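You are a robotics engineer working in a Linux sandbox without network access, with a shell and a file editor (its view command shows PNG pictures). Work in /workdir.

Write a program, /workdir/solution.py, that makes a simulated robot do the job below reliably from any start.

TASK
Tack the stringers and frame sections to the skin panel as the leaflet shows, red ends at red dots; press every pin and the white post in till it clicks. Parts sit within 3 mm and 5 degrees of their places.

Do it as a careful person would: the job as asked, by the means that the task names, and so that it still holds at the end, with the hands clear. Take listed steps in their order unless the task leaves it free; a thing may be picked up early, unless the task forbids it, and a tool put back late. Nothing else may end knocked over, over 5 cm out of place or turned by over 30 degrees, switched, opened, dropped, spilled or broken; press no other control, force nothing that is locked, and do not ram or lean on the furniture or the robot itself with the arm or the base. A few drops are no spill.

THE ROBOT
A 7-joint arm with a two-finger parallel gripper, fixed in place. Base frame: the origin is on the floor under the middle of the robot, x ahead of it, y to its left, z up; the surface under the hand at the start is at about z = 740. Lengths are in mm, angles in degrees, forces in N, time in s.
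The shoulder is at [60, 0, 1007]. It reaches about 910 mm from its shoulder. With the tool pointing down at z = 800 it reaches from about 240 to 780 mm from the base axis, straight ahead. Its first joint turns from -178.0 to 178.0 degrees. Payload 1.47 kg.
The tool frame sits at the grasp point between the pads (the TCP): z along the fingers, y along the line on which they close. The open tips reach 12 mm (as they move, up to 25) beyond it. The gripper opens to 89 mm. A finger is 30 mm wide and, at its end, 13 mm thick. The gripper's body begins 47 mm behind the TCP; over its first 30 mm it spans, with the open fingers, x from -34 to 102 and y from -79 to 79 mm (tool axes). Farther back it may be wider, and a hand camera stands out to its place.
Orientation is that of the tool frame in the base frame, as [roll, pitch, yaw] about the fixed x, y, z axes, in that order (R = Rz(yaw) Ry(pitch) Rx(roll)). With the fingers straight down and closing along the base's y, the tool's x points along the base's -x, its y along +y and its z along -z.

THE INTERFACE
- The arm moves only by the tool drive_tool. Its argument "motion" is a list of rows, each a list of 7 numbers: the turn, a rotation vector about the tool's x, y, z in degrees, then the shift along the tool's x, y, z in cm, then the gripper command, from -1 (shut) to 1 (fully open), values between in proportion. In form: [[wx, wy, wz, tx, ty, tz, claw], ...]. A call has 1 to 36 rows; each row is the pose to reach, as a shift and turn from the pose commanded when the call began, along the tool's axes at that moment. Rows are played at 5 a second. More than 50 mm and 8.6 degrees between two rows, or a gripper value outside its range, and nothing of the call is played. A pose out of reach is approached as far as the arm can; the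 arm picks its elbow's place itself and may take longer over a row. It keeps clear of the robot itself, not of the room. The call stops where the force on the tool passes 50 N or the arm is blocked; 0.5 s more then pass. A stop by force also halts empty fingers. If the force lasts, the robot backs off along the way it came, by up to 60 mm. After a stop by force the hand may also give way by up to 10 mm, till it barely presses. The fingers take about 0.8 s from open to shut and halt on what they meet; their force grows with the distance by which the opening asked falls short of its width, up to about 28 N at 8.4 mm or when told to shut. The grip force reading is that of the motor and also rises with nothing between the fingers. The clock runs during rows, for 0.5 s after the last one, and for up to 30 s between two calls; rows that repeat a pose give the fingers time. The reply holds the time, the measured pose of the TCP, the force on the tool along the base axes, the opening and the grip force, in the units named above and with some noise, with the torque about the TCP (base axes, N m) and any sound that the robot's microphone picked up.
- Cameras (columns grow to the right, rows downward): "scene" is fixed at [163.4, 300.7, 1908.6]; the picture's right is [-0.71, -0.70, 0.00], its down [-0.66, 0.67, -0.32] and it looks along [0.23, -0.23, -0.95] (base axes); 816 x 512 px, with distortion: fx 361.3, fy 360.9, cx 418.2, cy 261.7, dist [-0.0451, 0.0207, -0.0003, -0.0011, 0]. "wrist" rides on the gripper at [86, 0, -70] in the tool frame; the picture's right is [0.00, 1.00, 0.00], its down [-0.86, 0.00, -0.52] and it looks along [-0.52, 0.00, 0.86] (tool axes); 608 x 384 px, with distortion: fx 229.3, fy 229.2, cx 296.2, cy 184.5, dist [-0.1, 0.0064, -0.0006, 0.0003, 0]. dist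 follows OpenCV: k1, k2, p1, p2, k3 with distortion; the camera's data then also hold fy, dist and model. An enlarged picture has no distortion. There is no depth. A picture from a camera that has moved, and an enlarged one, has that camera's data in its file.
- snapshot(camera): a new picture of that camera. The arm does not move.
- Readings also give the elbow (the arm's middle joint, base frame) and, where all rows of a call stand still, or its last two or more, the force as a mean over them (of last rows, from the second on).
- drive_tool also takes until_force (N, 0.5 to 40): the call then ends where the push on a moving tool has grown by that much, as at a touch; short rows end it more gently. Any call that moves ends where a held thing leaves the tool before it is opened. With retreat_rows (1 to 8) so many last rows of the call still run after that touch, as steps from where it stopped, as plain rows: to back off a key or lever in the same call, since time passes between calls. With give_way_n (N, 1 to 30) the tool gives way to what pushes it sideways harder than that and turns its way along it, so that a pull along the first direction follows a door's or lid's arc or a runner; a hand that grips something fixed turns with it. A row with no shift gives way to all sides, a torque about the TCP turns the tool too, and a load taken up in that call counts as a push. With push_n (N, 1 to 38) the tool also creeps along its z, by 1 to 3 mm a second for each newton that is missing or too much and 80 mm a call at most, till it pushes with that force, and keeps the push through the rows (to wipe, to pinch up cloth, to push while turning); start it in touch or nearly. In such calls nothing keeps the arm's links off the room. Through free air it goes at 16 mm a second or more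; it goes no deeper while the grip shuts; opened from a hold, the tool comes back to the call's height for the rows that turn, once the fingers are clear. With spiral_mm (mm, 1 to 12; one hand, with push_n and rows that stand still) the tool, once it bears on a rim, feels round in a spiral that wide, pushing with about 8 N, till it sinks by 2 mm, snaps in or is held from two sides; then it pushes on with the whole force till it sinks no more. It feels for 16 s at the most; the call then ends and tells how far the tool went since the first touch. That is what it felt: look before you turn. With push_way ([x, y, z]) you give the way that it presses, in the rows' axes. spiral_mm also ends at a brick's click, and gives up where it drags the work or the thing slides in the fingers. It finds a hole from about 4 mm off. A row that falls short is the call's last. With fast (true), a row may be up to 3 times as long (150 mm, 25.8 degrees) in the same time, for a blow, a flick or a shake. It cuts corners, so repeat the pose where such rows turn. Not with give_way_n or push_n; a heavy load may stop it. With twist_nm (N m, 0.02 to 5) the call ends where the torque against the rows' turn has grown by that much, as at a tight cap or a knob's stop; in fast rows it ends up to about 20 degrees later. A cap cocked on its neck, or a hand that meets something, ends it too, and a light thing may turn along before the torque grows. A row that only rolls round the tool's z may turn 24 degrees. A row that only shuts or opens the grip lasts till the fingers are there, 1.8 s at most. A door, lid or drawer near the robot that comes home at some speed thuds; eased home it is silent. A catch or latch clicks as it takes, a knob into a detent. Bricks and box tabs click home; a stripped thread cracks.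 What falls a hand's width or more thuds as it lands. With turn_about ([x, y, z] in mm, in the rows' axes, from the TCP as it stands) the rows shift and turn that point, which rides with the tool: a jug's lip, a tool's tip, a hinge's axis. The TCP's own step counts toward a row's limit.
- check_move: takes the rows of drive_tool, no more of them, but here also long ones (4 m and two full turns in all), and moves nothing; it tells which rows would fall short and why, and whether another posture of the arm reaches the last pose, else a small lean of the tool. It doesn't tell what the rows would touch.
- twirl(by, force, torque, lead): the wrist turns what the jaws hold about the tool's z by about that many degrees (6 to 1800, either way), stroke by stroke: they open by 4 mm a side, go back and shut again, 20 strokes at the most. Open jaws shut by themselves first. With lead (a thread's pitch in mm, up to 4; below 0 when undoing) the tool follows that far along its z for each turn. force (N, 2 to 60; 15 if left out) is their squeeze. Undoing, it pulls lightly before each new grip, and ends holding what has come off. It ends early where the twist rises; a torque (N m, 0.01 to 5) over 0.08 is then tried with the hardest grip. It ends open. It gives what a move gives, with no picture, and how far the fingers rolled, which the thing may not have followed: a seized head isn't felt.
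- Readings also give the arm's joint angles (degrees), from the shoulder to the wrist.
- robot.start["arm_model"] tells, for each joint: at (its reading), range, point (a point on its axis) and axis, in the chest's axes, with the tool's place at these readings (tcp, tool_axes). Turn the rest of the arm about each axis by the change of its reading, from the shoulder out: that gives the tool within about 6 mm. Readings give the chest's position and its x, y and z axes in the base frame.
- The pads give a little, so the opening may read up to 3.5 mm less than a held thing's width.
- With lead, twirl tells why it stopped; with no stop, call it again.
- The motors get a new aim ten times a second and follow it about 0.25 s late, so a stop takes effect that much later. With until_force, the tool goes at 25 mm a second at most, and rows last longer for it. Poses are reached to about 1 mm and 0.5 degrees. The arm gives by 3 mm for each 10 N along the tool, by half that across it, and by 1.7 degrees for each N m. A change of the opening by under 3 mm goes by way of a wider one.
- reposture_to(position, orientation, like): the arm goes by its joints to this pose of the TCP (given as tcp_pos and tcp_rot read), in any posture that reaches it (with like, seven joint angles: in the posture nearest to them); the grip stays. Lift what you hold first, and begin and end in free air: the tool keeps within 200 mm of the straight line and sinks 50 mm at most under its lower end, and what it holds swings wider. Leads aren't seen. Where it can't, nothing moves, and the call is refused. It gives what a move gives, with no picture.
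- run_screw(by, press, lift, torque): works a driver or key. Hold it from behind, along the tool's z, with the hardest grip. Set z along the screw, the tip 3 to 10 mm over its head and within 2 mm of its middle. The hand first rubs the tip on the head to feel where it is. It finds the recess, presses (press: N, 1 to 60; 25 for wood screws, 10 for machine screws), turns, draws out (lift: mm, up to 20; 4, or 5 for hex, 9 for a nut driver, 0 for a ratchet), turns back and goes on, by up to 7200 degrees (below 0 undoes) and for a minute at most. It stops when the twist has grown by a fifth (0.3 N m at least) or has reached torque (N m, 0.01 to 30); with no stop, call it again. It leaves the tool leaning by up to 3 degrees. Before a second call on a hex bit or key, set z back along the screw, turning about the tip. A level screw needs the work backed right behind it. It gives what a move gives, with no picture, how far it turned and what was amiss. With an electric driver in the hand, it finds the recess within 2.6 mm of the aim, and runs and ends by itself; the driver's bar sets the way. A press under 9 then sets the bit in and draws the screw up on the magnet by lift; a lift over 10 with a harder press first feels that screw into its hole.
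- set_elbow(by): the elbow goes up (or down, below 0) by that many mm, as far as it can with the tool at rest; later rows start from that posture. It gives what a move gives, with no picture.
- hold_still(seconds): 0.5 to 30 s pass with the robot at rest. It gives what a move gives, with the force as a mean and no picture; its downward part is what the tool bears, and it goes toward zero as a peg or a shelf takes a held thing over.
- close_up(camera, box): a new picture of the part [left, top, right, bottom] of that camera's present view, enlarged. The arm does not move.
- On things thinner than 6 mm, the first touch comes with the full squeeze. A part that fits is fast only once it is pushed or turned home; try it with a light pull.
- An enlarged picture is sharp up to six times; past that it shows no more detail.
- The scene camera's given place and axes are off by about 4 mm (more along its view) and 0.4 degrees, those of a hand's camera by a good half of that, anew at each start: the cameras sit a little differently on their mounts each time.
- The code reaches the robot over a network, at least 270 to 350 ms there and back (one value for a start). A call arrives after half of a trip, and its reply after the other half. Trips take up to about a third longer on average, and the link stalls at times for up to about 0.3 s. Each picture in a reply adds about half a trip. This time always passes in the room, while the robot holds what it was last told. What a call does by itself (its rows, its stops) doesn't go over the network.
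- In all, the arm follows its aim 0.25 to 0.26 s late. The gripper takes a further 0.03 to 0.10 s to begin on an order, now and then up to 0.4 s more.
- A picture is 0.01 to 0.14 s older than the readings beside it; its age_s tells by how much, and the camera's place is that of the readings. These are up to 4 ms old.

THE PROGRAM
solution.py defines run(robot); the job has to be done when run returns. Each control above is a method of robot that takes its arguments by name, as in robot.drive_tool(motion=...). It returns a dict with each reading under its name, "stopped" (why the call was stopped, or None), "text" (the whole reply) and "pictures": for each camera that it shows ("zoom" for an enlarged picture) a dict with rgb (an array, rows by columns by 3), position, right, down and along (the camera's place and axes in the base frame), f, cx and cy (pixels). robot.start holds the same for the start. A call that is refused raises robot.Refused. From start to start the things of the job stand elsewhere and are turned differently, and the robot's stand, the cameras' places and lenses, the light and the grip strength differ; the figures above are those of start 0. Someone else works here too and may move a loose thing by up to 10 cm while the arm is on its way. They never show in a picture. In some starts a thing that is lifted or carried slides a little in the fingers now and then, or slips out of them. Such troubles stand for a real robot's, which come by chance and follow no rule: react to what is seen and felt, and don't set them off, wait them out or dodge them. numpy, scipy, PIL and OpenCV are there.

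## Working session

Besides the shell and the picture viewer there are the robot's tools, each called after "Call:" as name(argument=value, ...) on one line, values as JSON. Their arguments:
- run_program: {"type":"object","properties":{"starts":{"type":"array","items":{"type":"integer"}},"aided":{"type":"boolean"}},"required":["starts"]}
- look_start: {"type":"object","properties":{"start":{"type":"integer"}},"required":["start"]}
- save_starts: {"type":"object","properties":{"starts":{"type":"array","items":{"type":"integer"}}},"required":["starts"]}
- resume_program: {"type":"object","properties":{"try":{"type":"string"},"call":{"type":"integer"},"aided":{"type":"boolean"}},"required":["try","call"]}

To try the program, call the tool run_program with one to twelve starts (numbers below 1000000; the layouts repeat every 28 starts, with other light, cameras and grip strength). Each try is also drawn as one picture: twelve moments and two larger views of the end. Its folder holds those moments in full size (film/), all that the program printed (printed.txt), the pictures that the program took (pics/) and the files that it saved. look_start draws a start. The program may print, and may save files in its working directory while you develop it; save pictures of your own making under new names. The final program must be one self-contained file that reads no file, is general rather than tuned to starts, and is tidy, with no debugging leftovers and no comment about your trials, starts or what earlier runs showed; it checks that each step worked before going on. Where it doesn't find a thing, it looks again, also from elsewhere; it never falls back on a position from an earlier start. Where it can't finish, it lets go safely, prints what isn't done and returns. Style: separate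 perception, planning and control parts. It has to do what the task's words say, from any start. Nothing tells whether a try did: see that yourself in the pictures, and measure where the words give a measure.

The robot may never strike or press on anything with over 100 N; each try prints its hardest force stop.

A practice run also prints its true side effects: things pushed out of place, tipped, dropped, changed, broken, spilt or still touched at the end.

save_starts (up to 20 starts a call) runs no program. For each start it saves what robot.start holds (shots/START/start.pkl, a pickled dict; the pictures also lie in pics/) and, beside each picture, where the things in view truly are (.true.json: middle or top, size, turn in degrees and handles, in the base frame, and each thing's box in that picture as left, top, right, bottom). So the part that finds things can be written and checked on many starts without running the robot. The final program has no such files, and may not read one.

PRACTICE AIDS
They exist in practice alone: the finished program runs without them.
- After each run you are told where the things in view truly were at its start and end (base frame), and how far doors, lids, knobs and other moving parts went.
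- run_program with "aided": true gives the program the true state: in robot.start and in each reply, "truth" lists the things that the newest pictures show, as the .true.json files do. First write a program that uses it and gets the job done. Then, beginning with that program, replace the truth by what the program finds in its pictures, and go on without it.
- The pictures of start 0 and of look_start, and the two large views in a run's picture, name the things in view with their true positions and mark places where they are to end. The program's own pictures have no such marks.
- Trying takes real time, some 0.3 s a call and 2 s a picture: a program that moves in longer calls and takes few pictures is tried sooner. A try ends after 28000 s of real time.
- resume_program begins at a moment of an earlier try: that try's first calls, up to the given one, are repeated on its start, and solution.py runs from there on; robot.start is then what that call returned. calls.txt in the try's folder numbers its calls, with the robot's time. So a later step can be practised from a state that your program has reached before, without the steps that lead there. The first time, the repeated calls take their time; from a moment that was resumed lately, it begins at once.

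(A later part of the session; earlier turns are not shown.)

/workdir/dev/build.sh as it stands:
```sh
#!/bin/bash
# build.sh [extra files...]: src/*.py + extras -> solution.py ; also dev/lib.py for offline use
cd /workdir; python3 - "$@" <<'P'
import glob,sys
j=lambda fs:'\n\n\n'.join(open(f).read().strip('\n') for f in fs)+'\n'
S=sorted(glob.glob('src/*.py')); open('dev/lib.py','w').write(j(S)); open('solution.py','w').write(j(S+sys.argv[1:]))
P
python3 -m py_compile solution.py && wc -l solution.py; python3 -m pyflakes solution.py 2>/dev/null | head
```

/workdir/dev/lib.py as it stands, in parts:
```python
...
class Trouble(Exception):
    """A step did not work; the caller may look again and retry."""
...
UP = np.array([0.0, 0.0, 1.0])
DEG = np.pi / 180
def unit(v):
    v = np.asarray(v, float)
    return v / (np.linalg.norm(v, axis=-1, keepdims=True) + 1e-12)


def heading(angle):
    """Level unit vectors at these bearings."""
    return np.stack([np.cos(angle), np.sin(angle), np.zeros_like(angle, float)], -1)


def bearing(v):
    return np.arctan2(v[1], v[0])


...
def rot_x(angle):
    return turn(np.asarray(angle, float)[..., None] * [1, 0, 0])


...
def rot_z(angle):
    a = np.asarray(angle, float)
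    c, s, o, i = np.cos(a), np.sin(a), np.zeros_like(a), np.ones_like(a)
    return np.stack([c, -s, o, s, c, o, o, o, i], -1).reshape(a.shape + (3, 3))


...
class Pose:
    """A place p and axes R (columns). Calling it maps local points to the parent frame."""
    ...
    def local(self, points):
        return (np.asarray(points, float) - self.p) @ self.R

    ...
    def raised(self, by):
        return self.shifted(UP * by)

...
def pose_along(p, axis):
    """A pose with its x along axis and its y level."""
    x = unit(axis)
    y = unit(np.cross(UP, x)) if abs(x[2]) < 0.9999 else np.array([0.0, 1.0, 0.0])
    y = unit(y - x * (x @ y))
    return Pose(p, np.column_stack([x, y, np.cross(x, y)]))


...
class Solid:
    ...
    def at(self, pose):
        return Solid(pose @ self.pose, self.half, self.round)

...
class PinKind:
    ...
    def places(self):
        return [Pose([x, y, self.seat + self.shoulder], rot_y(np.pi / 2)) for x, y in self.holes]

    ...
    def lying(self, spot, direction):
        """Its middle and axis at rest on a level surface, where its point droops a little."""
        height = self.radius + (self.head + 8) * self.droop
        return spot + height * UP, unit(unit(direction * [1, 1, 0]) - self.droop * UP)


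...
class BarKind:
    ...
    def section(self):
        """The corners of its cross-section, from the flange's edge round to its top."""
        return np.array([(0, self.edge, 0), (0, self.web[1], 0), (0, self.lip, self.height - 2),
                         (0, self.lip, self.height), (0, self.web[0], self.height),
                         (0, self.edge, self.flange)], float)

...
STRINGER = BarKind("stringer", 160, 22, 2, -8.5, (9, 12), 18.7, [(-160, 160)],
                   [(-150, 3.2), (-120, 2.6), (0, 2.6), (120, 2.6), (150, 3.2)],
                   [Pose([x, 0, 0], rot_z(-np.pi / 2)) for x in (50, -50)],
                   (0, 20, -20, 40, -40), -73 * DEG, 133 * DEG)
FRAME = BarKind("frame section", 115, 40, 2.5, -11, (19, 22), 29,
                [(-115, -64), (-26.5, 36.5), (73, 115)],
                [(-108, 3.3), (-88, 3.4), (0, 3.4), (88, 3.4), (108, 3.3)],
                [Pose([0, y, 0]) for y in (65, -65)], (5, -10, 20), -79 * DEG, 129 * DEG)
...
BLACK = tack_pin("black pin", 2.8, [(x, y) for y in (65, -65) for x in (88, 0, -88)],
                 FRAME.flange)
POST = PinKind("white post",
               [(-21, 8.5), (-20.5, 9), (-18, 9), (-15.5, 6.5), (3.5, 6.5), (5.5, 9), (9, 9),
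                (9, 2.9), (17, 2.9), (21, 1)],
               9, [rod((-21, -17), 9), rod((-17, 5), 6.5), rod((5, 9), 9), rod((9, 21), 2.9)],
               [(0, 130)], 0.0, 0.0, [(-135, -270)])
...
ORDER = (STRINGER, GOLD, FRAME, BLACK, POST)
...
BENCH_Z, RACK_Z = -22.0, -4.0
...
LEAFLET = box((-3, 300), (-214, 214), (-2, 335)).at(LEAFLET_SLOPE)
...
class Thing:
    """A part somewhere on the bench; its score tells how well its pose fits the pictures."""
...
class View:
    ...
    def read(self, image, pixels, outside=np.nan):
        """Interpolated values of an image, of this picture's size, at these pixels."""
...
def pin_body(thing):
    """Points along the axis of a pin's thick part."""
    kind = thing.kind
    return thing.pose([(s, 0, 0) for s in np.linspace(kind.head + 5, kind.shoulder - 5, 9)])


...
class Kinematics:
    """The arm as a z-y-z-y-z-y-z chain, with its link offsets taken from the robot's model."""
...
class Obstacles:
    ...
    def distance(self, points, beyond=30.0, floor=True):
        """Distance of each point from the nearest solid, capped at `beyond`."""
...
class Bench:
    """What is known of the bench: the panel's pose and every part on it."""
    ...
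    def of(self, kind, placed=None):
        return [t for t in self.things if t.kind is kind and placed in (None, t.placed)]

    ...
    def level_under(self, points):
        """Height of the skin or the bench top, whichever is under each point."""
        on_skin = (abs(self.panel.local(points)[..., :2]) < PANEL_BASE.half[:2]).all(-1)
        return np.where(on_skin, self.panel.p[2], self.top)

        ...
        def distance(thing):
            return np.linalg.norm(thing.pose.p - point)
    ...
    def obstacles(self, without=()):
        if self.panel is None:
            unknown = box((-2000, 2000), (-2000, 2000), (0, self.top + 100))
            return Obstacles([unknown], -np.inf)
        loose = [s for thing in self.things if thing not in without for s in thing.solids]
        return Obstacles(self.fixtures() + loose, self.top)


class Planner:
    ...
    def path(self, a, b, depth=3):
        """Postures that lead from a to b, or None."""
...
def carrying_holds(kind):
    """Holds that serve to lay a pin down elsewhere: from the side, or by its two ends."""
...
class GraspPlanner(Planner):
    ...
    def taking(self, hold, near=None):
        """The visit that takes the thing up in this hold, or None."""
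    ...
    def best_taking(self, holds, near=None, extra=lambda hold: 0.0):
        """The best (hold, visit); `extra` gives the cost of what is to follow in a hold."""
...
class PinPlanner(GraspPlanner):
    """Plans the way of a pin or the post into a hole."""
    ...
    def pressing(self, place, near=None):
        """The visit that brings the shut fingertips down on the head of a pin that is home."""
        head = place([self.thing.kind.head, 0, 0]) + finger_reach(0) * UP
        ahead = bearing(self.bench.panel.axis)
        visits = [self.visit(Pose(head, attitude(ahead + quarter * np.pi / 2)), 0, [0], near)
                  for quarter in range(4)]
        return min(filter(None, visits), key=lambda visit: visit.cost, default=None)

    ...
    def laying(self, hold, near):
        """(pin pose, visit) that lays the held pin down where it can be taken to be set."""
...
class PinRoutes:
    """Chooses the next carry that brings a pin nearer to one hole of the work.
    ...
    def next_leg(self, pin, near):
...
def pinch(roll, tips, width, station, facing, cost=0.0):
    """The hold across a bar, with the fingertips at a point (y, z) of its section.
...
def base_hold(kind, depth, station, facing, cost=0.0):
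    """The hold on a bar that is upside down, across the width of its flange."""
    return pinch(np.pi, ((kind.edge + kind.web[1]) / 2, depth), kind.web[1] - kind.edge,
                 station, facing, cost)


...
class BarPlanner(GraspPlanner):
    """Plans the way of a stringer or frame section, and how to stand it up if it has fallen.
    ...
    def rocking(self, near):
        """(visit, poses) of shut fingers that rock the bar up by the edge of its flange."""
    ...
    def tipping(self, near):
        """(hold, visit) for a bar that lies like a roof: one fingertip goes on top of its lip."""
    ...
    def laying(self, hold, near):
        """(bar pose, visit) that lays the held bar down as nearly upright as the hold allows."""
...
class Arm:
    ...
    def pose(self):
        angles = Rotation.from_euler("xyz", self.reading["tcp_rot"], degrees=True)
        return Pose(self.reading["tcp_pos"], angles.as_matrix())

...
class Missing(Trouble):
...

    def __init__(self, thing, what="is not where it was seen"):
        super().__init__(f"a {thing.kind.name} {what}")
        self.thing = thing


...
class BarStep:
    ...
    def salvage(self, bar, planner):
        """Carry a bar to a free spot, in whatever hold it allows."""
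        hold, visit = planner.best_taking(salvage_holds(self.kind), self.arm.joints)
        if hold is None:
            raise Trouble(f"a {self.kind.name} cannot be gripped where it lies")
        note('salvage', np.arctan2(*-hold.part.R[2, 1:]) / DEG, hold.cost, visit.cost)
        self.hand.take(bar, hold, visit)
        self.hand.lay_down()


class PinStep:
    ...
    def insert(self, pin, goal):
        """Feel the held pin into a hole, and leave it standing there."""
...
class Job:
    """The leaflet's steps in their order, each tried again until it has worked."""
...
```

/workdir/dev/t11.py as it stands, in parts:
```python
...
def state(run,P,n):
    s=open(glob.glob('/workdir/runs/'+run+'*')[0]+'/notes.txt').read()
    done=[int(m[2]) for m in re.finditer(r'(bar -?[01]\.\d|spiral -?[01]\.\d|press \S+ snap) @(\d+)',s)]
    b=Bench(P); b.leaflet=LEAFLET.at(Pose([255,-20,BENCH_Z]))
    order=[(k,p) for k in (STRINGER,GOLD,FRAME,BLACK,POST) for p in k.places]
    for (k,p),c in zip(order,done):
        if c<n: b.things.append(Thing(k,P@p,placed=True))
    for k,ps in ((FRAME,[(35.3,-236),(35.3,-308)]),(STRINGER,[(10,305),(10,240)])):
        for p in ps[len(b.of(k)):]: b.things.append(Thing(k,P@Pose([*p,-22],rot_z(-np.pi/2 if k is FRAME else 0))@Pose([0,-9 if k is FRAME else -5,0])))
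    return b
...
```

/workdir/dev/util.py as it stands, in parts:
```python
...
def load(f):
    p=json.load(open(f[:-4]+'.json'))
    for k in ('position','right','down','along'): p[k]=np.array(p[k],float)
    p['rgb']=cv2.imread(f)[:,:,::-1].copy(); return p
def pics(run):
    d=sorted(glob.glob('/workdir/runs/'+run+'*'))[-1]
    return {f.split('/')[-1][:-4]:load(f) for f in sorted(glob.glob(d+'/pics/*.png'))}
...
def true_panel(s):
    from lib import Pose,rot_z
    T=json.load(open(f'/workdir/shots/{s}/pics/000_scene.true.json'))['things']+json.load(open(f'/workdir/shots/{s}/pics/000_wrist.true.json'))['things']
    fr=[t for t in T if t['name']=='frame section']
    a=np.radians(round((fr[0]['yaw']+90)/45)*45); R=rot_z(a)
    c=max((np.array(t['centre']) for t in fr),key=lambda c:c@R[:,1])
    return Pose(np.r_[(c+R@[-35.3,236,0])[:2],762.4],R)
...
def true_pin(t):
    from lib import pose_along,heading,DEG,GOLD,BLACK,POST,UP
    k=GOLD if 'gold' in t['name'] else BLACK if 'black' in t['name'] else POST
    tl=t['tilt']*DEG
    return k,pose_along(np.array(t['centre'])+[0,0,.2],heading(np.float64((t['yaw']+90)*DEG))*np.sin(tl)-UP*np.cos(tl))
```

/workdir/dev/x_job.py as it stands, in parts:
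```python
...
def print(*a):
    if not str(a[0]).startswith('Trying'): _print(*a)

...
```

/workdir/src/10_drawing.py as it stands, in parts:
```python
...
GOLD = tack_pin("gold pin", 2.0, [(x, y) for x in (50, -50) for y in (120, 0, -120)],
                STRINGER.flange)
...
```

```bash
cd /workdir; dev/build.sh dev/x_log.py dev/x_job.py; cat > dev/t5.py <<'E'
import sys,time; sys.path.insert(0,'dev')
from lib import *; from util import *
def true_bench(s,bars=False):
    st=pickle.load(open(f'/workdir/shots/{s}/start.pkl','rb')); P=true_panel(s); P.p[2]=762; b=Bench(P); b.leaflet=LEAFLET.at(Pose([255,-20,BENCH_Z]))
    T={}
    for c in ('scene','wrist'):
        for t in json.load(open(f'/workdir/shots/{s}/pics/000_{c}.true.json'))['things']: T[tuple(t['centre'])]=t
    for t in T.values():
        if 'pin' in t['name'] or 'post' in t['name']:
            k,p=true_pin(t)
            if t['tilt']>=86 and t['tilt']<=91 and p.p[2]<751: p=pose_along(*k.lying(np.r_[p.p[:2],740],p.axis))
            b.things.append(Thing(k,p))
    return Kinematics(st),b,np.radians(st['joint angles'])
if __name__=='__main__':
  for s in map(int,sys.argv[1:]):
    kin,b,q=true_bench(s); P=b.panel; out=[]; worst=0
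    for kind in ORDER:
        for place in kind.places:
            place=P@place
            if isinstance(kind,BarKind): b.things.append(Thing(kind,place,placed=True)); continue
            L=b.of(kind,False); t0=time.time()
            if not L: b.things.append(Thing(kind,pose_along(*kind.lying(P([-60,300,BENCH_Z]),P.axis)))); L=b.of(kind,False)
            R=PinRoutes(kin,b,kind,place)
            legs=[(R.next_leg(t,q),t) for t in L]; worst=max(worst,time.time()-t0)
            leg,th=min(legs,key=lambda x:x[0].carries/2+(x[0].hold.cost+x[0].taking.cost)/10 if x[0] else 6)
            tag=''
            for _ in range(4):
                if leg is None: tag+='X'+str(P.local(th.pose.p).round()); break
                tag+='XDRS'[leg.carries]
                g=PinPlanner(kin,b,th)
                if leg.goal is None:
                    t0=time.time(); pose,v=g.laying(leg.hold,leg.taking.posture); worst=max(worst,time.time()-t0)
                    if v is None: tag+='!'; break
                    th.pose=pose
                else:
                    th.pose=leg.goal.raised(4)
                    if leg.goal is place: break
                leg=R.next_leg(th,q)
            if not PinPlanner(kin,b,th).pressing(place): tag+='P!'
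            out.append(tag); th.pose=place; th.placed=True
    print(s,*out,'worst %.1f'%worst,flush=True)
E
(python3 dev/t5.py 0 1 2 3 4 5 6 > /tmp/o1 2>&1 & python3 dev/t5.py 7 8 9 10 11 12 13 > /tmp/o2 2>&1; wait; cat /tmp/o1 /tmp/o2)
```

```text
2733 solution.py
0 D D D D SD SD D SD SD SD SD SD D worst 2.3
1 D D D SD SD SD D SD SD SD SD SD D worst 3.2
2 D D D D SD SD D D SD SD SD SD D worst 3.8
3 D D D D D SD D D D D D SD D worst 3.6
4 D D D D SD SD D D D SD SD SD D worst 2.2
5 D D SD SD SD SD D D D SD SD SD D worst 2.2
6 D D SD SD SD D D D D SD SD SD D worst 3.7
7 D D D D SD SD D D D D SD SD D worst 4.2
8 D D SD SD D SD D D D SD SD SD D worst 3.3
9 D D D D D SD D D SD SD SD SD SD worst 3.7
10 D D D SD SD SD D D D D SD SD D worst 3.0
11 D D SD SD SD SD D D D SD SD SD D worst 2.3
12 D D D D D SD D D D D SD SD D worst 2.0
13 D D D D D SD D D D SD SD SD D worst 2.7
```

```bash
cd /workdir; cat > dev/t30.py <<'E'
import sys,time; sys.path.insert(0,'dev')
from lib import *; from util import *; from t5 import true_bench
from t26 import cases
def add_bars(s,b):
    T={}
    for c in ('scene','wrist'):
        for t in json.load(open(f'/workdir/shots/{s}/pics/000_{c}.true.json'))['things']: T[tuple(t['centre'])]=t
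    for t in T.values():
        if t['name'] in('stringer','frame section'):
            k=STRINGER if t['name']=='stringer' else FRAME
            R=rot_z((t['yaw']+90*(k is FRAME))*DEG); c=np.array(t['centre'],float)
            b.things.append(Thing(k,Pose(np.r_[(c-R@[0,(k.edge+k.lip)/2,0])[:2],740],R)))
if __name__=='__main__':
  for s in map(int,sys.argv[1:]):
    kin,b,q=true_bench(s); add_bars(s,b); out=[]; t0=time.time()
    print(s,len(b.of(STRINGER)),len(b.of(FRAME)),end=' ')
    for k in (STRINGER,FRAME):
        if not b.of(k): continue
        bar=b.of(k)[0]; g=BarPlanner(kin,b,bar)
        edge,_,_,tip,_,_=k.section[:,1:]; span=tip-edge; dn=unit([-span[1],span[0]])
        for name,H in (('top',lambda f:pinch(0,(k.spine,k.flange+3),k.lip-k.web[0],0,f)),('flg',lambda f:pinch(-np.pi/2,(k.edge+8,k.flange/2),k.flange,0,f)),('base',lambda f:base_hold(k,k.height-4.5,k.stations[0],f)),('base8',lambda f:base_hold(k,8,k.stations[0],f)),
                ('hgt',lambda f:pinch(np.pi/2,(k.web[1]-8,k.height/2),k.height,0,f)),('diag',lambda f:pinch(np.arctan2(*-dn),edge+span/2+dn*5,np.linalg.norm(span),0,f))):
            h=H(0); t1=time.time(); pose,v=g.laying(h,q)
            if v is None: out.append(f'{k.name[0]}{name}:NONE({time.time()-t1:.0f}s)'); continue
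            th=Thing(k,pose,0.8); g2=BarPlanner(kin,b,bar); g2.thing=th
            # settle
            nxt=''
            r=pose.roll/DEG
            if abs(r)>1:
                for rr in ((k.side_roll,) if r<0 else (k.roof_roll,) if r>100 else (0,)):
                    c=k.section@rot_x(rr).T; lv=pose_along(pose.p*[1,1,0]+740*UP,pose.axis); th.pose=lv@Pose([0,0,-c[:,2].min()],rot_x(rr))
                    nxt='r' if g2.rocking(q)[0] else 't' if g2.tipping(q)[0] else 'u' if rr==0 else 'FAIL'
            out.append(f'{name}:{r:.0f}{nxt}'+(f'+{v.shortfall-3:.0f}' if v.shortfall>4 else '')+(f'({time.time()-t1:.0f}s)' if time.time()-t1>3 else ''))
        out.append('|')
    print(*out,flush=True)
E
(python3 dev/t30.py 0 1 2 3 4 5 6 > /tmp/o1 2>&1 & python3 dev/t30.py 7 8 9 10 11 12 13 > /tmp/o2 2>&1; wait; cat /tmp/o1 /tmp/o2)
```

```text
0 2 2 top:0 flg:-73r base:-132r+6 base8:-132r(4s) hgt:42u+6 diag:133t+6 | top:0 flg:-79r base:-132r+6 base8:-132r hgt:42u+3 diag:129t+6 |
1 2 2 top:0 flg:-73r base:-132r+6 base8:-132r(5s) hgt:42u+6 diag:133t+6 | top:0 flg:-79r base:-132FAIL+6 base8:-132r hgt:42u+3 diag:129t+6 |
2 2 2 top:0 flg:-73r sbase:NONE(3s) sbase8:NONE(7s) shgt:NONE(4s) diag:133t+6 | top:0 flg:-79r base:-132r+6 base8:-132FAIL hgt:42u+3 diag:129t+6 |
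3 2 2 top:0 flg:-73r base:-132r+6 base8:-132r(5s) hgt:42u+6(3s) diag:133t+6 | top:0 flg:-79r base:-132r+6 base8:-132r hgt:42u+3 diag:129t+6 |
4 2 2 top:0 flg:-73r base:-132r+6 base8:-132r(5s) hgt:42u+6 diag:133t+6 | top:0 flg:-79r base:-132r+6 base8:-132r+3 hgt:42u+3 diag:129t+6 |
5 2 2 top:0 flg:-73r base:-132r+6(3s) base8:-132r(4s) hgt:42u+6 diag:133t+6 | top:0 flg:-79FAIL base:-132r+6 base8:-132r hgt:42u+3 diag:129t+6 |
6 2 2 top:0 flg:-73FAIL base:-132r+6 base8:-132r(3s) hgt:42u+6 diag:133t+6 | top:0 flg:-79FAIL base:-132FAIL+6 base8:-132FAIL hgt:42u+3 diag:129t+6 |
7 2 2 top:0 flg:-73FAIL base:-132r+6 base8:-132r(4s) hgt:42u+6 diag:133FAIL+6 | top:0 flg:-79FAIL base:-132FAIL+6 base8:-132FAIL hgt:42u(3s) diag:129FAIL+6 |
8 2 2 top:0 flg:-73r base:-132r+6 base8:-132r+6(6s) hgt:42u+6(3s) diag:133t+6 | top:0 flg:-79r base:-132r+6 base8:-132r hgt:42u+3 diag:129t+6 |
9 2 2 top:0 flg:-73r base:-132r+6 base8:-132r+3(3s) hgt:42u+6 diag:133t+6 | top:0 flg:-79r base:-132r+6 base8:-132FAIL hgt:42u diag:129t+6 |
10 2 2 top:0 flg:-73FAIL base:-132r+6(3s) base8:-132r(5s) hgt:42u+6 diag:133t+6 | top:0 flg:-79FAIL base:-132FAIL+6 base8:-132FAIL hgt:42u+3 diag:129t+6 |
11 2 2 top:0 flg:-73r base:-132r+6(3s) base8:-132r(5s) hgt:42u+6 diag:133t+6 | top:0 flg:-79FAIL base:-132FAIL+6 base8:-132FAIL hgt:42u+3 diag:129t+6 |
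12 2 2 top:0 flg:-73r base:-132r+6(3s) base8:-132r(5s) hgt:42u+6 diag:133t+6 | top:0 flg:-79r base:-132r+6 base8:-132r hgt:42u+3 diag:129t+6 |
13 2 2 top:0 flg:-73r base:-132r+6(3s) base8:-132r(4s) hgt:42u+6 diag:133t+6 | top:0 flg:-79FAIL base:-132r+6 base8:-132r hgt:42u+3 diag:129t+6 |
```

```bash
cd /workdir; cat > dev/x_short.py <<'E'
_fill = Job.fill
def fill(s, step):
    if s.bench.of(GOLD, True): raise Trouble('short')
    _fill(s, step)
Job.fill = fill
E
dev/build.sh dev/x_log.py dev/x_job.py dev/x_short.py
```

```text
2740 solution.py
```

Call:
run_program(starts=[28], aided=true)

```text
start 28: the program ran to its end; ended at 250 s after 145 calls; force stops 0; side effects: none; picture: runs/043_start28/film.png
truly, at the start (base frame, mm): stringer middle [451.0, 167.0, 751.0], turned 0.0 degrees; frame section middle [476.0, -309.0, 760.0], turned -90.0 degrees; stringer middle [449.0, 230.0, 751.0], turned 1.0 degrees; frame section middle [476.0, -381.0, 760.0], turned -90.0 degrees; gold tack pin middle [277.0, 263.0, 746.0], turned 118.0 degrees; gold tack pin middle [353.0, 345.0, 746.0], turned 118.0 degrees; gold tack pin middle [303.0, 376.0, 746.0], turned 17.0 degrees; gold tack pin middle [393.0, 411.0, 746.0], turned 22.0 degrees; gold tack pin middle [574.0, 378.0, 746.0], turned -160.0 degrees; gold tack pin middle [262.0, 351.0, 746.0], turned -132.0 degrees; black tack pin middle [375.0, -495.0, 746.0], turned 63.0 degrees; black tack pin middle [281.0, -264.0, 746.0], turned -137.0 degrees; black tack pin middle [692.0, -465.0, 746.0], turned 128.0 degrees; black tack pin middle [666.0, -324.0, 746.0], turned 35.0 degrees; black tack pin middle [666.0, -530.0, 746.0], turned 47.0 degrees; black tack pin middle [408.0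, -593.0, 746.0], turned 164.0 degrees
truly, at the end (base frame, mm): stringer middle [495.0, -73.0, 773.0], turned -90.0 degrees; frame section middle [476.0, -309.0, 760.0], turned -90.0 degrees; stringer middle [395.0, -73.0, 773.0], turned -90.0 degrees; frame section middle [476.0, -381.0, 760.0], turned -90.0 degrees; gold tack pin middle [277.0, 263.0, 746.0], turned 118.0 degrees; gold tack pin middle [353.0, 345.0, 746.0], turned 118.0 degrees; gold tack pin middle [303.0, 376.0, 746.0], turned 17.0 degrees; gold tack pin middle [393.0, 411.0, 746.0], turned 22.0 degrees; gold tack pin middle [574.0, 378.0, 746.0], turned -160.0 degrees; gold tack pin middle [491.0, 47.0, 775.0], turned 71.0 degrees; black tack pin middle [375.0, -495.0, 746.0], turned 63.0 degrees; black tack pin middle [281.0, -264.0, 746.0], turned -137.0 degrees; black tack pin middle [692.0, -465.0, 746.0], turned 128.0 degrees; black tack pin middle [666.0, -324.0, 746.0], turned 35.0 degrees; black tack pin middle [666.0, -530.0, 746.0], turned 47.0 degrees; black tack pin middle [408.0, -593.0, 746.0], turned 164.0 degrees
Stopped: short
Not done: 5 x gold pin, 2 x frame section, 6 x black pin, 1 x white post
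troubles 0
wall 297 cpu 21 refused 0
```

```bash
cd /workdir; cat > dev/t31.py <<'E'
import sys,time; sys.path.insert(0,'dev')
from lib import *; from util import *; from t5 import true_bench
rng=np.random.default_rng(0); out=[]
for s in map(int,sys.argv[2:]):
    kin,b,q=true_bench(s); P=b.panel; loose=b.things
    for kind in (GOLD,BLACK,POST):
        for it in range(60):
            n=rng.integers(len(kind.places)); b.things=[t for t in loose if ORDER.index(t.kind)>=ORDER.index(kind)]
            for k in ORDER[:ORDER.index(kind)]: b.things+=[Thing(k,P@p,placed=True) for p in k.places]
            b.things+=[Thing(kind,P@p,placed=True) for p in kind.places[:n]]
            ob=b.obstacles()
            while True:
                zone=it%3==0
                p=P([rng.uniform(-125,125),rng.uniform(-175,175),0]) if not zone else P([rng.uniform(-180,250),rng.uniform(-500,500),0])
                pin=Thing(kind,pose_along(*kind.lying(np.r_[p[:2],b.level_under(p)],heading(np.float64(rng.uniform(0,7))))))
                c=pin.corners
                if ob.distance(c,floor=False).min()>-0.3 and (b.level_under(pin_body(pin))==b.level_under(p)).all(): break
            b.things.append(pin)
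            g=PinPlanner(kin,b,pin); h,v=g.best_taking(carrying_holds(kind),q)
            out.append((s,kind.name,bool(zone),P.local(pin.pose.p).round().tolist(),round((bearing(pin.pose.axis)-bearing(P.axis))/DEG),None if h is None else round(h.width)))
    json.dump(out,open(sys.argv[1],'w'))
E
dev/build.sh dev/x_log.py dev/x_job.py; (nice python3 dev/t31.py /tmp/mc.json 0 2 5 > /tmp/mc.out 2>&1 &)
```

```text
2733 solution.py
```

Call:
run_program(starts=[1,2,4,5,6,7,8,9], aided=true)

```text
start 1: the program ran to its end; ended at 1371 s after 790 calls; force stops 0; side effects: none; picture: runs/044_start1/film.png
truly, at the start (base frame, mm): stringer middle [486.0, 273.0, 751.0], turned 0.0 degrees; frame section middle [511.0, -203.0, 760.0], turned -90.0 degrees; stringer middle [486.0, 338.0, 751.0], turned 0.0 degrees; frame section middle [511.0, -275.0, 760.0], turned -90.0 degrees; gold tack pin middle [603.0, 447.0, 746.0], turned -161.0 degrees; gold tack pin middle [302.0, 229.0, 746.0], turned -29.0 degrees; gold tack pin middle [451.0, 513.0, 746.0], turned -52.0 degrees; gold tack pin middle [567.0, 515.0, 746.0], turned -81.0 degrees; gold tack pin middle [386.0, 445.0, 746.0], turned 94.0 degrees; gold tack pin middle [746.0, 377.0, 746.0], turned -67.0 degrees; black tack pin middle [567.0, -424.0, 746.0], turned 84.0 degrees; black tack pin middle [725.0, -393.0, 746.0], turned 39.0 degrees; black tack pin middle [365.0, -260.0, 746.0], turned 88.0 degrees; black tack pin middle [435.0, -445.0, 746.0], turned 62.0 degrees; black tack pin middle [729.0, -313.0, 746.0], turned 88.0 degrees; black tack pin middle [648.0, -160.0, 746.0], turned -154.0 degrees
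truly, at the end (base frame, mm): stringer middle [530.0, 33.0, 773.0], turned -90.0 degrees; frame section middle [477.0, 107.0, 782.0], turned -90.0 degrees; stringer middle [431.0, 33.0, 773.0], turned -90.0 degrees; frame section middle [484.0, 307.0, 756.0], turned -90.0 degrees; gold tack pin middle [426.0, 33.0, 775.0], turned -127.0 degrees; gold tack pin middle [426.0, 153.0, 775.0], turned 34.0 degrees; gold tack pin middle [526.0, 33.0, 775.0], turned 68.0 degrees; gold tack pin middle [526.0, 153.0, 775.0], turned 72.0 degrees; gold tack pin middle [426.0, -87.0, 775.0], turned -34.0 degrees; gold tack pin middle [526.0, -87.0, 775.0], turned 66.0 degrees; black tack pin middle [567.0, -424.0, 746.0], turned 84.0 degrees; black tack pin middle [725.0, -393.0, 746.0], turned 39.0 degrees; black tack pin middle [365.0, -260.0, 746.0], turned 88.0 degrees; black tack pin middle [435.0, -445.0, 746.0], turned 62.0 degrees; black tack pin middle [729.0, -313.0, 746.0], turned 88.0 degrees; black tack pin middle [712.0, -140.0, 746.0], turned -19.0 degrees
Stopped: a frame section could not be set
Not done: 1 x frame section, 6 x black pin, 1 x white post
troubles 11
wall 1603 cpu 172 refused 0

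start 2: the program ran to its end; ended at 2110 s after 1230 calls; force stops 0; side effects: none; picture: runs/044_start2/film.png
truly, at the start (base frame, mm): stringer middle [592.0, 167.0, 751.0], turned 0.0 degrees; frame section middle [617.0, -309.0, 760.0], turned -90.0 degrees; stringer middle [592.0, 232.0, 751.0], turned 0.0 degrees; frame section middle [617.0, -381.0, 760.0], turned -90.0 degrees; gold tack pin middle [810.0, 330.0, 746.0], turned 8.0 degrees; gold tack pin middle [410.0, 294.0, 746.0], turned 83.0 degrees; gold tack pin middle [434.0, 385.0, 746.0], turned -163.0 degrees; gold tack pin middle [403.0, 100.0, 746.0], turned 167.0 degrees; gold tack pin middle [533.0, 393.0, 746.0], turned -92.0 degrees; gold tack pin middle [736.0, 108.0, 746.0], turned 82.0 degrees; black tack pin middle [724.0, -543.0, 746.0], turned 123.0 degrees; black tack pin middle [420.0, -398.0, 746.0], turned -1.0 degrees; black tack pin middle [504.0, -356.0, 746.0], turned 83.0 degrees; black tack pin middle [401.0, -313.0, 746.0], turned 170.0 degrees; black tack pin middle [498.0, -289.0, 746.0], turned -87.0 degrees; black tack pin middle [528.0, -503.0, 746.0], turned 20.0 degrees
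truly, at the end (base frame, mm): stringer middle [637.0, -73.0, 773.0], turned -90.0 degrees; frame section middle [582.0, 1.0, 782.0], turned -90.0 degrees; stringer middle [537.0, -73.0, 773.0], turned -90.0 degrees; frame section middle [582.0, -129.0, 782.0], turned -90.0 degrees; gold tack pin middle [532.0, -193.0, 775.0], turned 86.0 degrees; gold tack pin middle [632.0, -73.0, 775.0], turned 109.0 degrees; gold tack pin middle [632.0, 47.0, 775.0], turned 83.0 degrees; gold tack pin middle [632.0, -193.0, 775.0], turned 112.0 degrees; gold tack pin middle [532.0, 47.0, 775.0], turned 71.0 degrees; gold tack pin middle [532.0, -73.0, 775.0], turned 117.0 degrees; black tack pin middle [494.0, -138.0, 775.0], turned -103.0 degrees; black tack pin middle [670.0, -138.0, 775.0], turned 153.0 degrees; black tack pin middle [582.0, -8.0, 775.0], turned -176.0 degrees; black tack pin middle [670.0, -8.0, 775.0], turned -162.0 degrees; black tack pin middle [494.0, -8.0, 775.0], turned -5.0 degrees; black tack pin middle [582.0, -138.0, 775.0], turned 175.0 degrees
All parts are set.
troubles 6
wall 2426 cpu 146 refused 0

start 4: the program ran to its end; ended at 1696 s after 987 calls; force stops 0; side effects: none; picture: runs/044_start4/film.png
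truly, at the start (base frame, mm): stringer middle [451.0, 167.0, 751.0], turned 0.0 degrees; frame section middle [476.0, -309.0, 760.0], turned -90.0 degrees; stringer middle [451.0, 232.0, 751.0], turned 0.0 degrees; frame section middle [476.0, -381.0, 760.0], turned -90.0 degrees; gold tack pin middle [310.0, 410.0, 746.0], turned 110.0 degrees; gold tack pin middle [535.0, 378.0, 746.0], turned -157.0 degrees; gold tack pin middle [289.0, 283.0, 746.0], turned 178.0 degrees; gold tack pin middle [281.0, 103.0, 746.0], turned 58.0 degrees; gold tack pin middle [655.0, 112.0, 746.0], turned -126.0 degrees; gold tack pin middle [371.0, 400.0, 746.0], turned 150.0 degrees; black tack pin middle [286.0, -269.0, 746.0], turned 22.0 degrees; black tack pin middle [671.0, -376.0, 746.0], turned -5.0 degrees; black tack pin middle [298.0, -441.0, 746.0], turned -136.0 degrees; black tack pin middle [564.0, -504.0, 746.0], turned 6.0 degrees; black tack pin middle [291.0, -566.0, 746.0], turned 33.0 degrees; black tack pin middle [592.0, -545.0, 746.0], turned -127.0 degrees
truly, at the end (base frame, mm): stringer middle [395.0, -73.0, 773.0], turned -90.0 degrees; frame section middle [441.0, 1.0, 782.0], turned -90.0 degrees; stringer middle [495.0, -73.0, 773.0], turned -90.0 degrees; frame section middle [441.0, -129.0, 782.0], turned -90.0 degrees; gold tack pin middle [491.0, -73.0, 775.0], turned 151.0 degrees; gold tack pin middle [491.0, -193.0, 775.0], turned 121.0 degrees; gold tack pin middle [391.0, 47.0, 775.0], turned 50.0 degrees; gold tack pin middle [391.0, -193.0, 775.0], turned 159.0 degrees; gold tack pin middle [491.0, 47.0, 775.0], turned 54.0 degrees; gold tack pin middle [391.0, -73.0, 775.0], turned 113.0 degrees; black tack pin middle [529.0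, -8.0, 775.0], turned -147.0 degrees; black tack pin middle [353.0, -138.0, 775.0], turned -146.0 degrees; black tack pin middle [441.0, -8.0, 775.0], turned 173.0 degrees; black tack pin middle [441.0, -138.0, 775.0], turned 92.0 degrees; black tack pin middle [353.0, -8.0, 775.0], turned -161.0 degrees; black tack pin middle [529.0, -138.0, 775.0], turned -152.0 degrees
All parts are set.
troubles 3
wall 1885 cpu 108 refused 16

start 5: the program ran to its end; ended at 1658 s after 948 calls; force stops 0; side effects: none; picture: runs/044_start5/film.png
truly, at the start (base frame, mm): stringer middle [486.0, 343.0, 751.0], turned 0.0 degrees; frame section middle [511.0, -132.0, 760.0], turned -90.0 degrees; stringer middle [486.0, 408.0, 751.0], turned 0.0 degrees; frame section middle [511.0, -204.0, 760.0], turned -90.0 degrees; gold tack pin middle [338.0, 531.0, 746.0], turned -130.0 degrees; gold tack pin middle [300.0, 199.0, 746.0], turned -28.0 degrees; gold tack pin middle [307.0, 424.0, 746.0], turned -33.0 degrees; gold tack pin middle [389.0, 608.0, 746.0], turned -79.0 degrees; gold tack pin middle [569.0, 535.0, 746.0], turned 134.0 degrees; gold tack pin middle [446.0, 600.0, 746.0], turned 121.0 degrees; black tack pin middle [464.0, -357.0, 746.0], turned -52.0 degrees; black tack pin middle [288.0, -46.0, 746.0], turned -173.0 degrees; black tack pin middle [572.0, -327.0, 746.0], turned 48.0 degrees; black tack pin middle [706.0, -303.0, 746.0], turned 145.0 degrees; black tack pin middle [651.0, -168.0, 746.0], turned 94.0 degrees; black tack pin middle [695.0, -231.0, 746.0], turned -99.0 degrees
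truly, at the end (base frame, mm): stringer middle [530.0, 104.0, 773.0], turned -90.0 degrees; frame section middle [477.0, 178.0, 782.0], turned -90.0 degrees; stringer middle [431.0, 104.0, 773.0], turned -90.0 degrees; frame section middle [476.0, 48.0, 782.0], turned -90.0 degrees; gold tack pin middle [526.0, 224.0, 775.0], turned 72.0 degrees; gold tack pin middle [426.0, 104.0, 775.0], turned 42.0 degrees; gold tack pin middle [526.0, -16.0, 775.0], turned 117.0 degrees; gold tack pin middle [526.0, 104.0, 775.0], turned 72.0 degrees; gold tack pin middle [426.0, 224.0, 775.0], turned 64.0 degrees; gold tack pin middle [426.0, -16.0, 775.0], turned 147.0 degrees; black tack pin middle [564.0, 169.0, 775.0], turned -148.0 degrees; black tack pin middle [388.0, 39.0, 775.0], turned -171.0 degrees; black tack pin middle [388.0, 169.0, 775.0], turned 178.0 degrees; black tack pin middle [476.0, 39.0, 775.0], turned 160.0 degrees; black tack pin middle [564.0, 39.0, 775.0], turned -178.0 degrees; black tack pin middle [476.0, 169.0, 775.0], turned -171.0 degrees
All parts are set.
troubles 3
wall 1849 cpu 108 refused 12

start 6: the program ran to its end; ended at 669 s after 403 calls; force stops 0; side effects: none; picture: runs/044_start6/film.png
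truly, at the start (base frame, mm): stringer middle [251.0, 487.0, 751.0], turned 45.0 degrees; frame section middle [605.0, 168.0, 760.0], turned -45.0 degrees; stringer middle [205.0, 533.0, 751.0], turned 45.0 degrees; frame section middle [656.0, 117.0, 760.0], turned -45.0 degrees; gold tack pin middle [46.0, 537.0, 746.0], turned 172.0 degrees; gold tack pin middle [195.0, 772.0, 746.0], turned 180.0 degrees; gold tack pin middle [278.0, 749.0, 746.0], turned -143.0 degrees; gold tack pin middle [156.0, 597.0, 768.0], turned -45.0 degrees; gold tack pin middle [15.0, 620.0, 746.0], turned 58.0 degrees; black tack pin middle [427.0, 86.0, 746.0], turned -140.0 degrees; black tack pin middle [913.0, 161.0, 746.0], turned -108.0 degrees; black tack pin middle [657.0, -106.0, 746.0], turned -156.0 degrees; black tack pin middle [324.0, 146.0, 746.0], turned -101.0 degrees; black tack pin middle [728.0, -68.0, 746.0], turned 80.0 degrees; black tack pin middle [710.0, 299.0, 746.0], turned -88.0 degrees; white cable post middle [444.0, 22.0, 749.0], turned 69.0 degrees
truly, at the end (base frame, mm): stringer middle [451.0, 349.0, 773.0], turned -45.0 degrees; frame section middle [605.0, 168.0, 760.0], turned -45.0 degrees; stringer middle [183.0, 554.0, 751.0], turned 43.0 degrees; frame section middle [656.0, 117.0, 760.0], turned -45.0 degrees; gold tack pin middle [46.0, 537.0, 746.0], turned 172.0 degrees; gold tack pin middle [195.0, 772.0, 746.0], turned 180.0 degrees; gold tack pin middle [278.0, 749.0, 746.0], turned -143.0 degrees; gold tack pin middle [156.0, 597.0, 768.0], turned -45.0 degrees; gold tack pin middle [15.0, 620.0, 746.0], turned 58.0 degrees; gold tack pin middle [190.0, 335.0, 746.0], turned -146.0 degrees; black tack pin middle [427.0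, 86.0, 746.0], turned -140.0 degrees; black tack pin middle [913.0, 161.0, 746.0], turned -108.0 degrees; black tack pin middle [657.0, -106.0, 746.0], turned -156.0 degrees; black tack pin middle [324.0, 146.0, 746.0], turned -101.0 degrees; black tack pin middle [728.0, -68.0, 746.0], turned 80.0 degrees; black tack pin middle [710.0, 299.0, 746.0], turned -88.0 degrees
Stopped: a stringer could not be set
Not done: 1 x stringer, 6 x gold pin, 2 x frame section, 6 x black pin, 1 x white post
troubles 11
wall 804 cpu 112 refused 0

start 7: the program ran to its end; ended at 1504 s after 863 calls; force stops 0; side effects: none; picture: runs/044_start7/film.png
truly, at the start (base frame, mm): stringer middle [486.0, 273.0, 751.0], turned 0.0 degrees; frame section middle [511.0, -203.0, 760.0], turned -90.0 degrees; stringer middle [474.0, 342.0, 751.0], turned 0.0 degrees; frame section middle [511.0, -275.0, 760.0], turned -90.0 degrees; gold tack pin middle [328.0, 155.0, 756.0], turned -63.0 degrees; gold tack pin middle [366.0, 515.0, 746.0], turned -88.0 degrees; gold tack pin middle [721.0, 354.0, 746.0], turned -79.0 degrees; gold tack pin middle [308.0, 482.0, 746.0], turned -127.0 degrees; gold tack pin middle [663.0, 414.0, 746.0], turned 47.0 degrees; gold tack pin middle [546.0, 557.0, 746.0], turned -103.0 degrees; black tack pin middle [485.0, -444.0, 746.0], turned 19.0 degrees; black tack pin middle [651.0, -130.0, 746.0], turned 163.0 degrees; black tack pin middle [316.0, -211.0, 746.0], turned 156.0 degrees; black tack pin middle [461.0, -480.0, 746.0], turned 147.0 degrees; black tack pin middle [673.0, -155.0, 746.0], turned -159.0 degrees; black tack pin middle [295.0, -336.0, 746.0], turned -47.0 degrees
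truly, at the end (base frame, mm): stringer middle [531.0, 33.0, 773.0], turned -90.0 degrees; frame section middle [477.0, 107.0, 782.0], turned -90.0 degrees; stringer middle [431.0, 33.0, 773.0], turned -90.0 degrees; frame section middle [477.0, -23.0, 782.0], turned -90.0 degrees; gold tack pin middle [426.0, -87.0, 775.0], turned 21.0 degrees; gold tack pin middle [526.0, -87.0, 775.0], turned 112.0 degrees; gold tack pin middle [426.0, 153.0, 775.0], turned 71.0 degrees; gold tack pin middle [526.0, 153.0, 775.0], turned 72.0 degrees; gold tack pin middle [426.0, 33.0, 775.0], turned 105.0 degrees; gold tack pin middle [526.0, 33.0, 775.0], turned 69.0 degrees; black tack pin middle [564.0, -32.0, 775.0], turned -161.0 degrees; black tack pin middle [388.0, -32.0, 775.0], turned -31.0 degrees; black tack pin middle [476.0, 98.0, 775.0], turned -161.0 degrees; black tack pin middle [388.0, 98.0, 775.0], turned 167.0 degrees; black tack pin middle [476.0, -32.0, 775.0], turned -143.0 degrees; black tack pin middle [564.0, 98.0, 775.0], turned -148.0 degrees
All parts are set.
troubles 1
wall 1684 cpu 108 refused 0

start 8: the program ran to its end; ended at 1225 s after 707 calls; force stops 0; side effects: none; picture: runs/044_start8/film.png
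truly, at the start (base frame, mm): stringer middle [486.0, 131.0, 751.0], turned 0.0 degrees; frame section middle [511.0, -344.0, 760.0], turned -90.0 degrees; stringer middle [486.0, 196.0, 751.0], turned 0.0 degrees; frame section middle [511.0, -416.0, 760.0], turned -90.0 degrees; gold tack pin middle [315.0, 289.0, 746.0], turned 140.0 degrees; gold tack pin middle [290.0, 247.0, 746.0], turned 28.0 degrees; gold tack pin middle [401.0, 329.0, 746.0], turned -49.0 degrees; gold tack pin middle [632.0, 274.0, 746.0], turned -64.0 degrees; gold tack pin middle [367.0, 358.0, 746.0], turned -90.0 degrees; gold tack pin middle [332.0, 341.0, 746.0], turned 52.0 degrees; black tack pin middle [682.0, -504.0, 746.0], turned -19.0 degrees; black tack pin middle [733.0, -411.0, 746.0], turned 149.0 degrees; black tack pin middle [306.0, -511.0, 746.0], turned 130.0 degrees; black tack pin middle [379.0, -607.0, 746.0], turned 162.0 degrees; black tack pin middle [345.0, -460.0, 746.0], turned -110.0 degrees; black tack pin middle [487.0, -591.0, 746.0], turned 94.0 degrees
truly, at the end (base frame, mm): stringer middle [531.0, -108.0, 773.0], turned -90.0 degrees; frame section middle [511.0, -344.0, 760.0], turned -90.0 degrees; stringer middle [431.0, -109.0, 773.0], turned -90.0 degrees; frame section middle [511.0, -416.0, 760.0], turned -90.0 degrees; gold tack pin middle [526.0, -228.0, 775.0], turned 110.0 degrees; gold tack pin middle [449.0, -188.0, 768.0], turned -3.0 degrees; gold tack pin middle [426.0, -108.0, 775.0], turned 120.0 degrees; gold tack pin middle [426.0, 12.0, 775.0], turned 101.0 degrees; gold tack pin middle [526.0, -108.0, 775.0], turned 108.0 degrees; black tack pin middle [682.0, -504.0, 746.0], turned -19.0 degrees; black tack pin middle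 [733.0, -411.0, 746.0], turned 149.0 degrees; black tack pin middle [306.0, -511.0, 746.0], turned 130.0 degrees; black tack pin middle [379.0, -607.0, 746.0], turned 162.0 degrees; black tack pin middle [345.0, -460.0, 746.0], turned -110.0 degrees; black tack pin middle [487.0, -591.0, 746.0], turned 94.0 degrees; white cable post middle [319.0, -318.0, 749.0], turned -119.0 degrees
Stopped: a gold pin could not be set
Not done: 1 x gold pin, 2 x frame section, 6 x black pin, 1 x white post
troubles 11
wall 1445 cpu 130 refused 0

start 9: the program ran to its end; ended at 1531 s after 865 calls; force stops 0; side effects: none; picture: runs/044_start9/film.png
truly, at the start (base frame, mm): stringer middle [463.0, 93.0, 751.0], turned 0.0 degrees; frame section middle [476.0, -380.0, 760.0], turned -90.0 degrees; stringer middle [451.0, 161.0, 751.0], turned 0.0 degrees; frame section middle [476.0, -452.0, 760.0], turned -90.0 degrees; gold tack pin middle [351.0, 334.0, 746.0], turned 85.0 degrees; gold tack pin middle [429.0, 369.0, 746.0], turned -64.0 degrees; gold tack pin middle [705.0, 327.0, 746.0], turned -143.0 degrees; gold tack pin middle [674.0, 284.0, 746.0], turned -120.0 degrees; gold tack pin middle [287.0, 43.0, 746.0], turned -7.0 degrees; gold tack pin middle [694.0, 253.0, 746.0], turned -15.0 degrees; black tack pin middle [656.0, -430.0, 746.0], turned 149.0 degrees; black tack pin middle [280.0, -542.0, 746.0], turned 147.0 degrees; black tack pin middle [283.0, -463.0, 746.0], turned 82.0 degrees; black tack pin middle [627.0, -330.0, 746.0], turned -71.0 degrees; black tack pin middle [578.0, -560.0, 746.0], turned -100.0 degrees; black tack pin middle [397.0, -595.0, 746.0], turned -49.0 degrees
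truly, at the end (base frame, mm): stringer middle [495.0, -144.0, 773.0], turned -90.0 degrees; frame section middle [441.0, -70.0, 782.0], turned -90.0 degrees; stringer middle [395.0, -143.0, 773.0], turned -90.0 degrees; frame section middle [441.0, -200.0, 782.0], turned -90.0 degrees; gold tack pin middle [491.0, -24.0, 775.0], turned 118.0 degrees; gold tack pin middle [391.0, -144.0, 775.0], turned 119.0 degrees; gold tack pin middle [391.0, -24.0, 775.0], turned 132.0 degrees; gold tack pin middle [491.0, -144.0, 775.0], turned 125.0 degrees; gold tack pin middle [391.0, -264.0, 775.0], turned 126.0 degrees; gold tack pin middle [491.0, -264.0, 775.0], turned 96.0 degrees; black tack pin middle [353.0, -209.0, 775.0], turned -162.0 degrees; black tack pin middle [529.0, -209.0, 775.0], turned -107.0 degrees; black tack pin middle [529.0, -79.0, 775.0], turned -149.0 degrees; black tack pin middle [441.0, -79.0, 775.0], turned -157.0 degrees; black tack pin middle [441.0, -209.0, 775.0], turned 154.0 degrees; black tack pin middle [353.0, -79.0, 775.0], turned 156.0 degrees
All parts are set.
troubles 1
wall 1694 cpu 104 refused 0
```

```bash
cd /workdir
cat > dev/notes.sh <<'E'
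#!/bin/bash
# notes.sh RUN : only the lines with troubles (ALL=1 for everything)
python3 - "$@" <<'P'
import sys,re,glob,os
for run in sys.argv[1:]:
    s=open(glob.glob('/workdir/runs/'+run+'*')[0]+'/notes.txt').read()
    s=re.sub(r'(TROUBLE|FURTHER)([^@]*)@(\d+);',lambda m:m[1][0]+'!'+m[2].replace(' a ',' ').replace('is not where it was seen','gone').replace('cannot be gripped where it lies','ungrippable')+'#'+m[3]+';',s)
    s=re.sub(r' @\d+;',';',s)
    print('==',run,'\n'.join(l for l in s.split('\n') if os.environ.get('ALL') or '!' in l or 'roll' in l and ' 100;' not in l or l.startswith('survey') or l.startswith('stands')))
P
E
dev/notes.sh 044_start1 044_start6 044_start8 044_start2 044_start4 044_start5 044_start7 044_start9
```

```text
== 044_start1 survey s2 g6 f2 b6 w1; 
gold  270 344 -16 84 D 0.3 1.7 26; grip 14.2; T! move was stopped: the held thing left the tool; the commanded pose is now the measured one #160; F! gold pin has left the fingers #162; 
gold  126 413 -16 93 S 0.2 1.0 19; grip 13.0; T! gold pin has left the fingers #338; 
gold  -91 412 -16 79 S 2.0 0.5 62; grip 0.0; T! gold pin was not gripped #407; 
frame 35 -317 -22 roll 0.0 pitch 0.0 100; grip 9.4; T! move was stopped: the held thing left the tool; the commanded pose is now the measured one #525; F! frame section has left the fingers #526; 
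frame 43 -228 -7 roll -45.1 pitch 0.0 111; salvage -90.0 1.2 1.4; grip 2.8; 
frame 7 258 -42 roll -14.2 pitch 0.0 100; T! frame section ungrippable #569; 
frame 7 255 -39 roll -19.0 pitch -0.1 100; T! frame section ungrippable #584; 
frame 7 255 -39 roll -18.5 pitch 0.0 100; T! frame section ungrippable #599; 
survey s0 g0 f3 b6 w15; 
frame 7 265 20 roll -109.7 pitch -0.1 81; T! frame section ungrippable #645; 
survey s0 g0 f1 b5 w20; 
frame 7 257 -41 roll -16.0 pitch -0.2 100; T! frame section ungrippable #691; 
survey s0 g0 f1 b6 w15; 
frame 7 255 -39 roll -18.8 pitch -0.1 98; T! frame section ungrippable #736; 
survey s0 g0 f1 b6 w27; 
frame 6 256 -40 roll -17.6 pitch -0.0 99; T! frame section ungrippable #783;
== 044_start6 survey s4 g6 f2 b6 w1; T! stringer gone #57; 
strin 11 300 -22 roll 0.0 pitch 0.0 100; T! stringer was not gripped #79; 
strin 10 330 -22 roll 0.0 pitch 0.0 100; T! stringer ungrippable #92; T! stringer gone #107; 
strin 10 330 -22 roll 0.0 pitch 0.0 100; T! stringer gone #124; 
survey s2 g6 f2 b7 w1; 
strin 10 330 -22 roll 0.0 pitch 0.0 100; T! stringer gone #199; 
strin 10 330 -22 roll 0.0 pitch 0.0 100; T! stringer ungrippable #212; 
survey s1 g6 f2 b6 w1; 
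strin 10 330 -22 roll 0.0 pitch 0.0 100; T! stringer ungrippable #255; 
survey s1 g6 f2 b6 w1; 
strin 10 330 -22 roll 0.0 pitch 0.0 100; T! stringer gone #302; 
survey s1 g6 f2 b7 w1; 
strin 10 330 -22 roll 0.0 pitch 0.0 100; T! stringer gone #352; 
survey s1 g6 f2 b6 w1; 
strin 10 330 -22 roll 0.0 pitch 0.0 100; T! stringer ungrippable #396;
== 044_start8 survey s2 g6 f2 b6 w1; 
strin 10 300 -22 roll 0.0 pitch 0.0 100; grip 8.8; bar 11.9; spiral 2.7; T! stringer does not go over its dowels #99; 
gold  -186 355 -16 85 D 0.0 1.5 26; grip 14.0; m 0.4 -0.3 43 46; in 12.3 3.5; m 0.2 0.7 42 48; in 12.0 3.5; m -0.2 3.9 40 49; in 11.8 3.5; m -0.4 4.9 38 48; in 7.0 3.5; m -1.0 6.8 28 45; press -13.8 ; T! gold pin is not in its hole #288; 
gold  -27 -79 6 83 X; T! gold pin ungrippable #477; 
gold  -27 -79 6 71 X; T! gold pin ungrippable #491; 
survey s0 g1 f2 b6 w1; T! gold pin gone #532; 
gold  -27 -79 6 74 X; T! gold pin ungrippable #546; 
survey s0 g1 f2 b6 w1; 
gold  -27 -80 6 66 X; T! gold pin ungrippable #590; 
gold  -27 -80 6 71 X; T! gold pin ungrippable #602; 
survey s0 g1 f2 b6 w1; 
gold  -27 -79 6 85 X; T! gold pin ungrippable #644; 
survey s0 g1 f2 b6 w1; 
gold  -27 -79 5 60 X; T! gold pin ungrippable #688; 
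gold  -27 -79 5 87 X; T! gold pin ungrippable #700;
== 044_start2 survey s2 g6 f2 b6 w1; 
white -166 -371 -12 80 D 0.2 0.8 30; grip 17.7; m 4.0 -15.0 57 74; T! white post has moved in the fingers #869; 
white -80 259 -11 89 D 0.3 1.6 30; grip 17.8; m -4.0 23.6 79 74; T! white post has moved in the fingers #908; 
white -79 261 -11 84 D 0.3 1.5 30; grip 17.3; m -3.7 22.4 75 72; T! white post has moved in the fingers #948; 
survey s0 g0 f0 b0 w1; 
white -80 261 -12 85 D 0.3 1.8 30; grip 17.6; m -4.0 24.9 75 71; T! white post has moved in the fingers #1015; 
survey s0 g0 f0 b0 w1; 
white -80 260 -12 85 D 0.3 1.5 30; grip 17.8; m -4.7 28.5 72 72; T! white post has moved in the fingers #1082; 
survey s0 g0 f0 b0 w1; 
white -80 259 -13 82 D 0.3 1.9 30; grip 17.6; m -4.3 24.9 75 68; T! white post has moved in the fingers #1146; 
survey s0 g0 f0 b0 w1; 
== 044_start4 survey s2 g6 f2 b6 w1; 
strin 10 235 -22 roll 0.0 pitch 0.0 100; grip 8.5; T! stringer has left the fingers #64; 
gold  -131 483 -16 87 D 0.0 0.6 26; grip 14.6; T! move was stopped: the held thing left the tool; the commanded pose is now the measured one #147; F! gold pin has left the fingers #148; 
black 129 -431 -16 72 S 0.0 0.6 26; grip 14.3; T! black pin has left the fingers #728; 
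survey s0 g0 f0 b3 w1; 
== 044_start5 survey s2 g6 f2 b6 w1; 
black -188 -149 -16 64 D 0.3 3.2 26; T! no free way to the next place #614; 
black -188 -149 -16 61 D 0.3 3.2 26; T! no free way to the next place #637; 
black -187 -149 -16 64 D 0.3 3.2 26; T! no free way to the next place #856; 
== 044_start7 survey s3 g7 f2 b6 w1; T! stringer gone #57; 
== 044_start9 survey s2 g6 f2 b6 w1; 
white -166 -212 -12 81 D 0.0 0.8 30; grip 17.6; m 2.3 -10.3 60 72; T! white post has moved in the fingers #812; 
```

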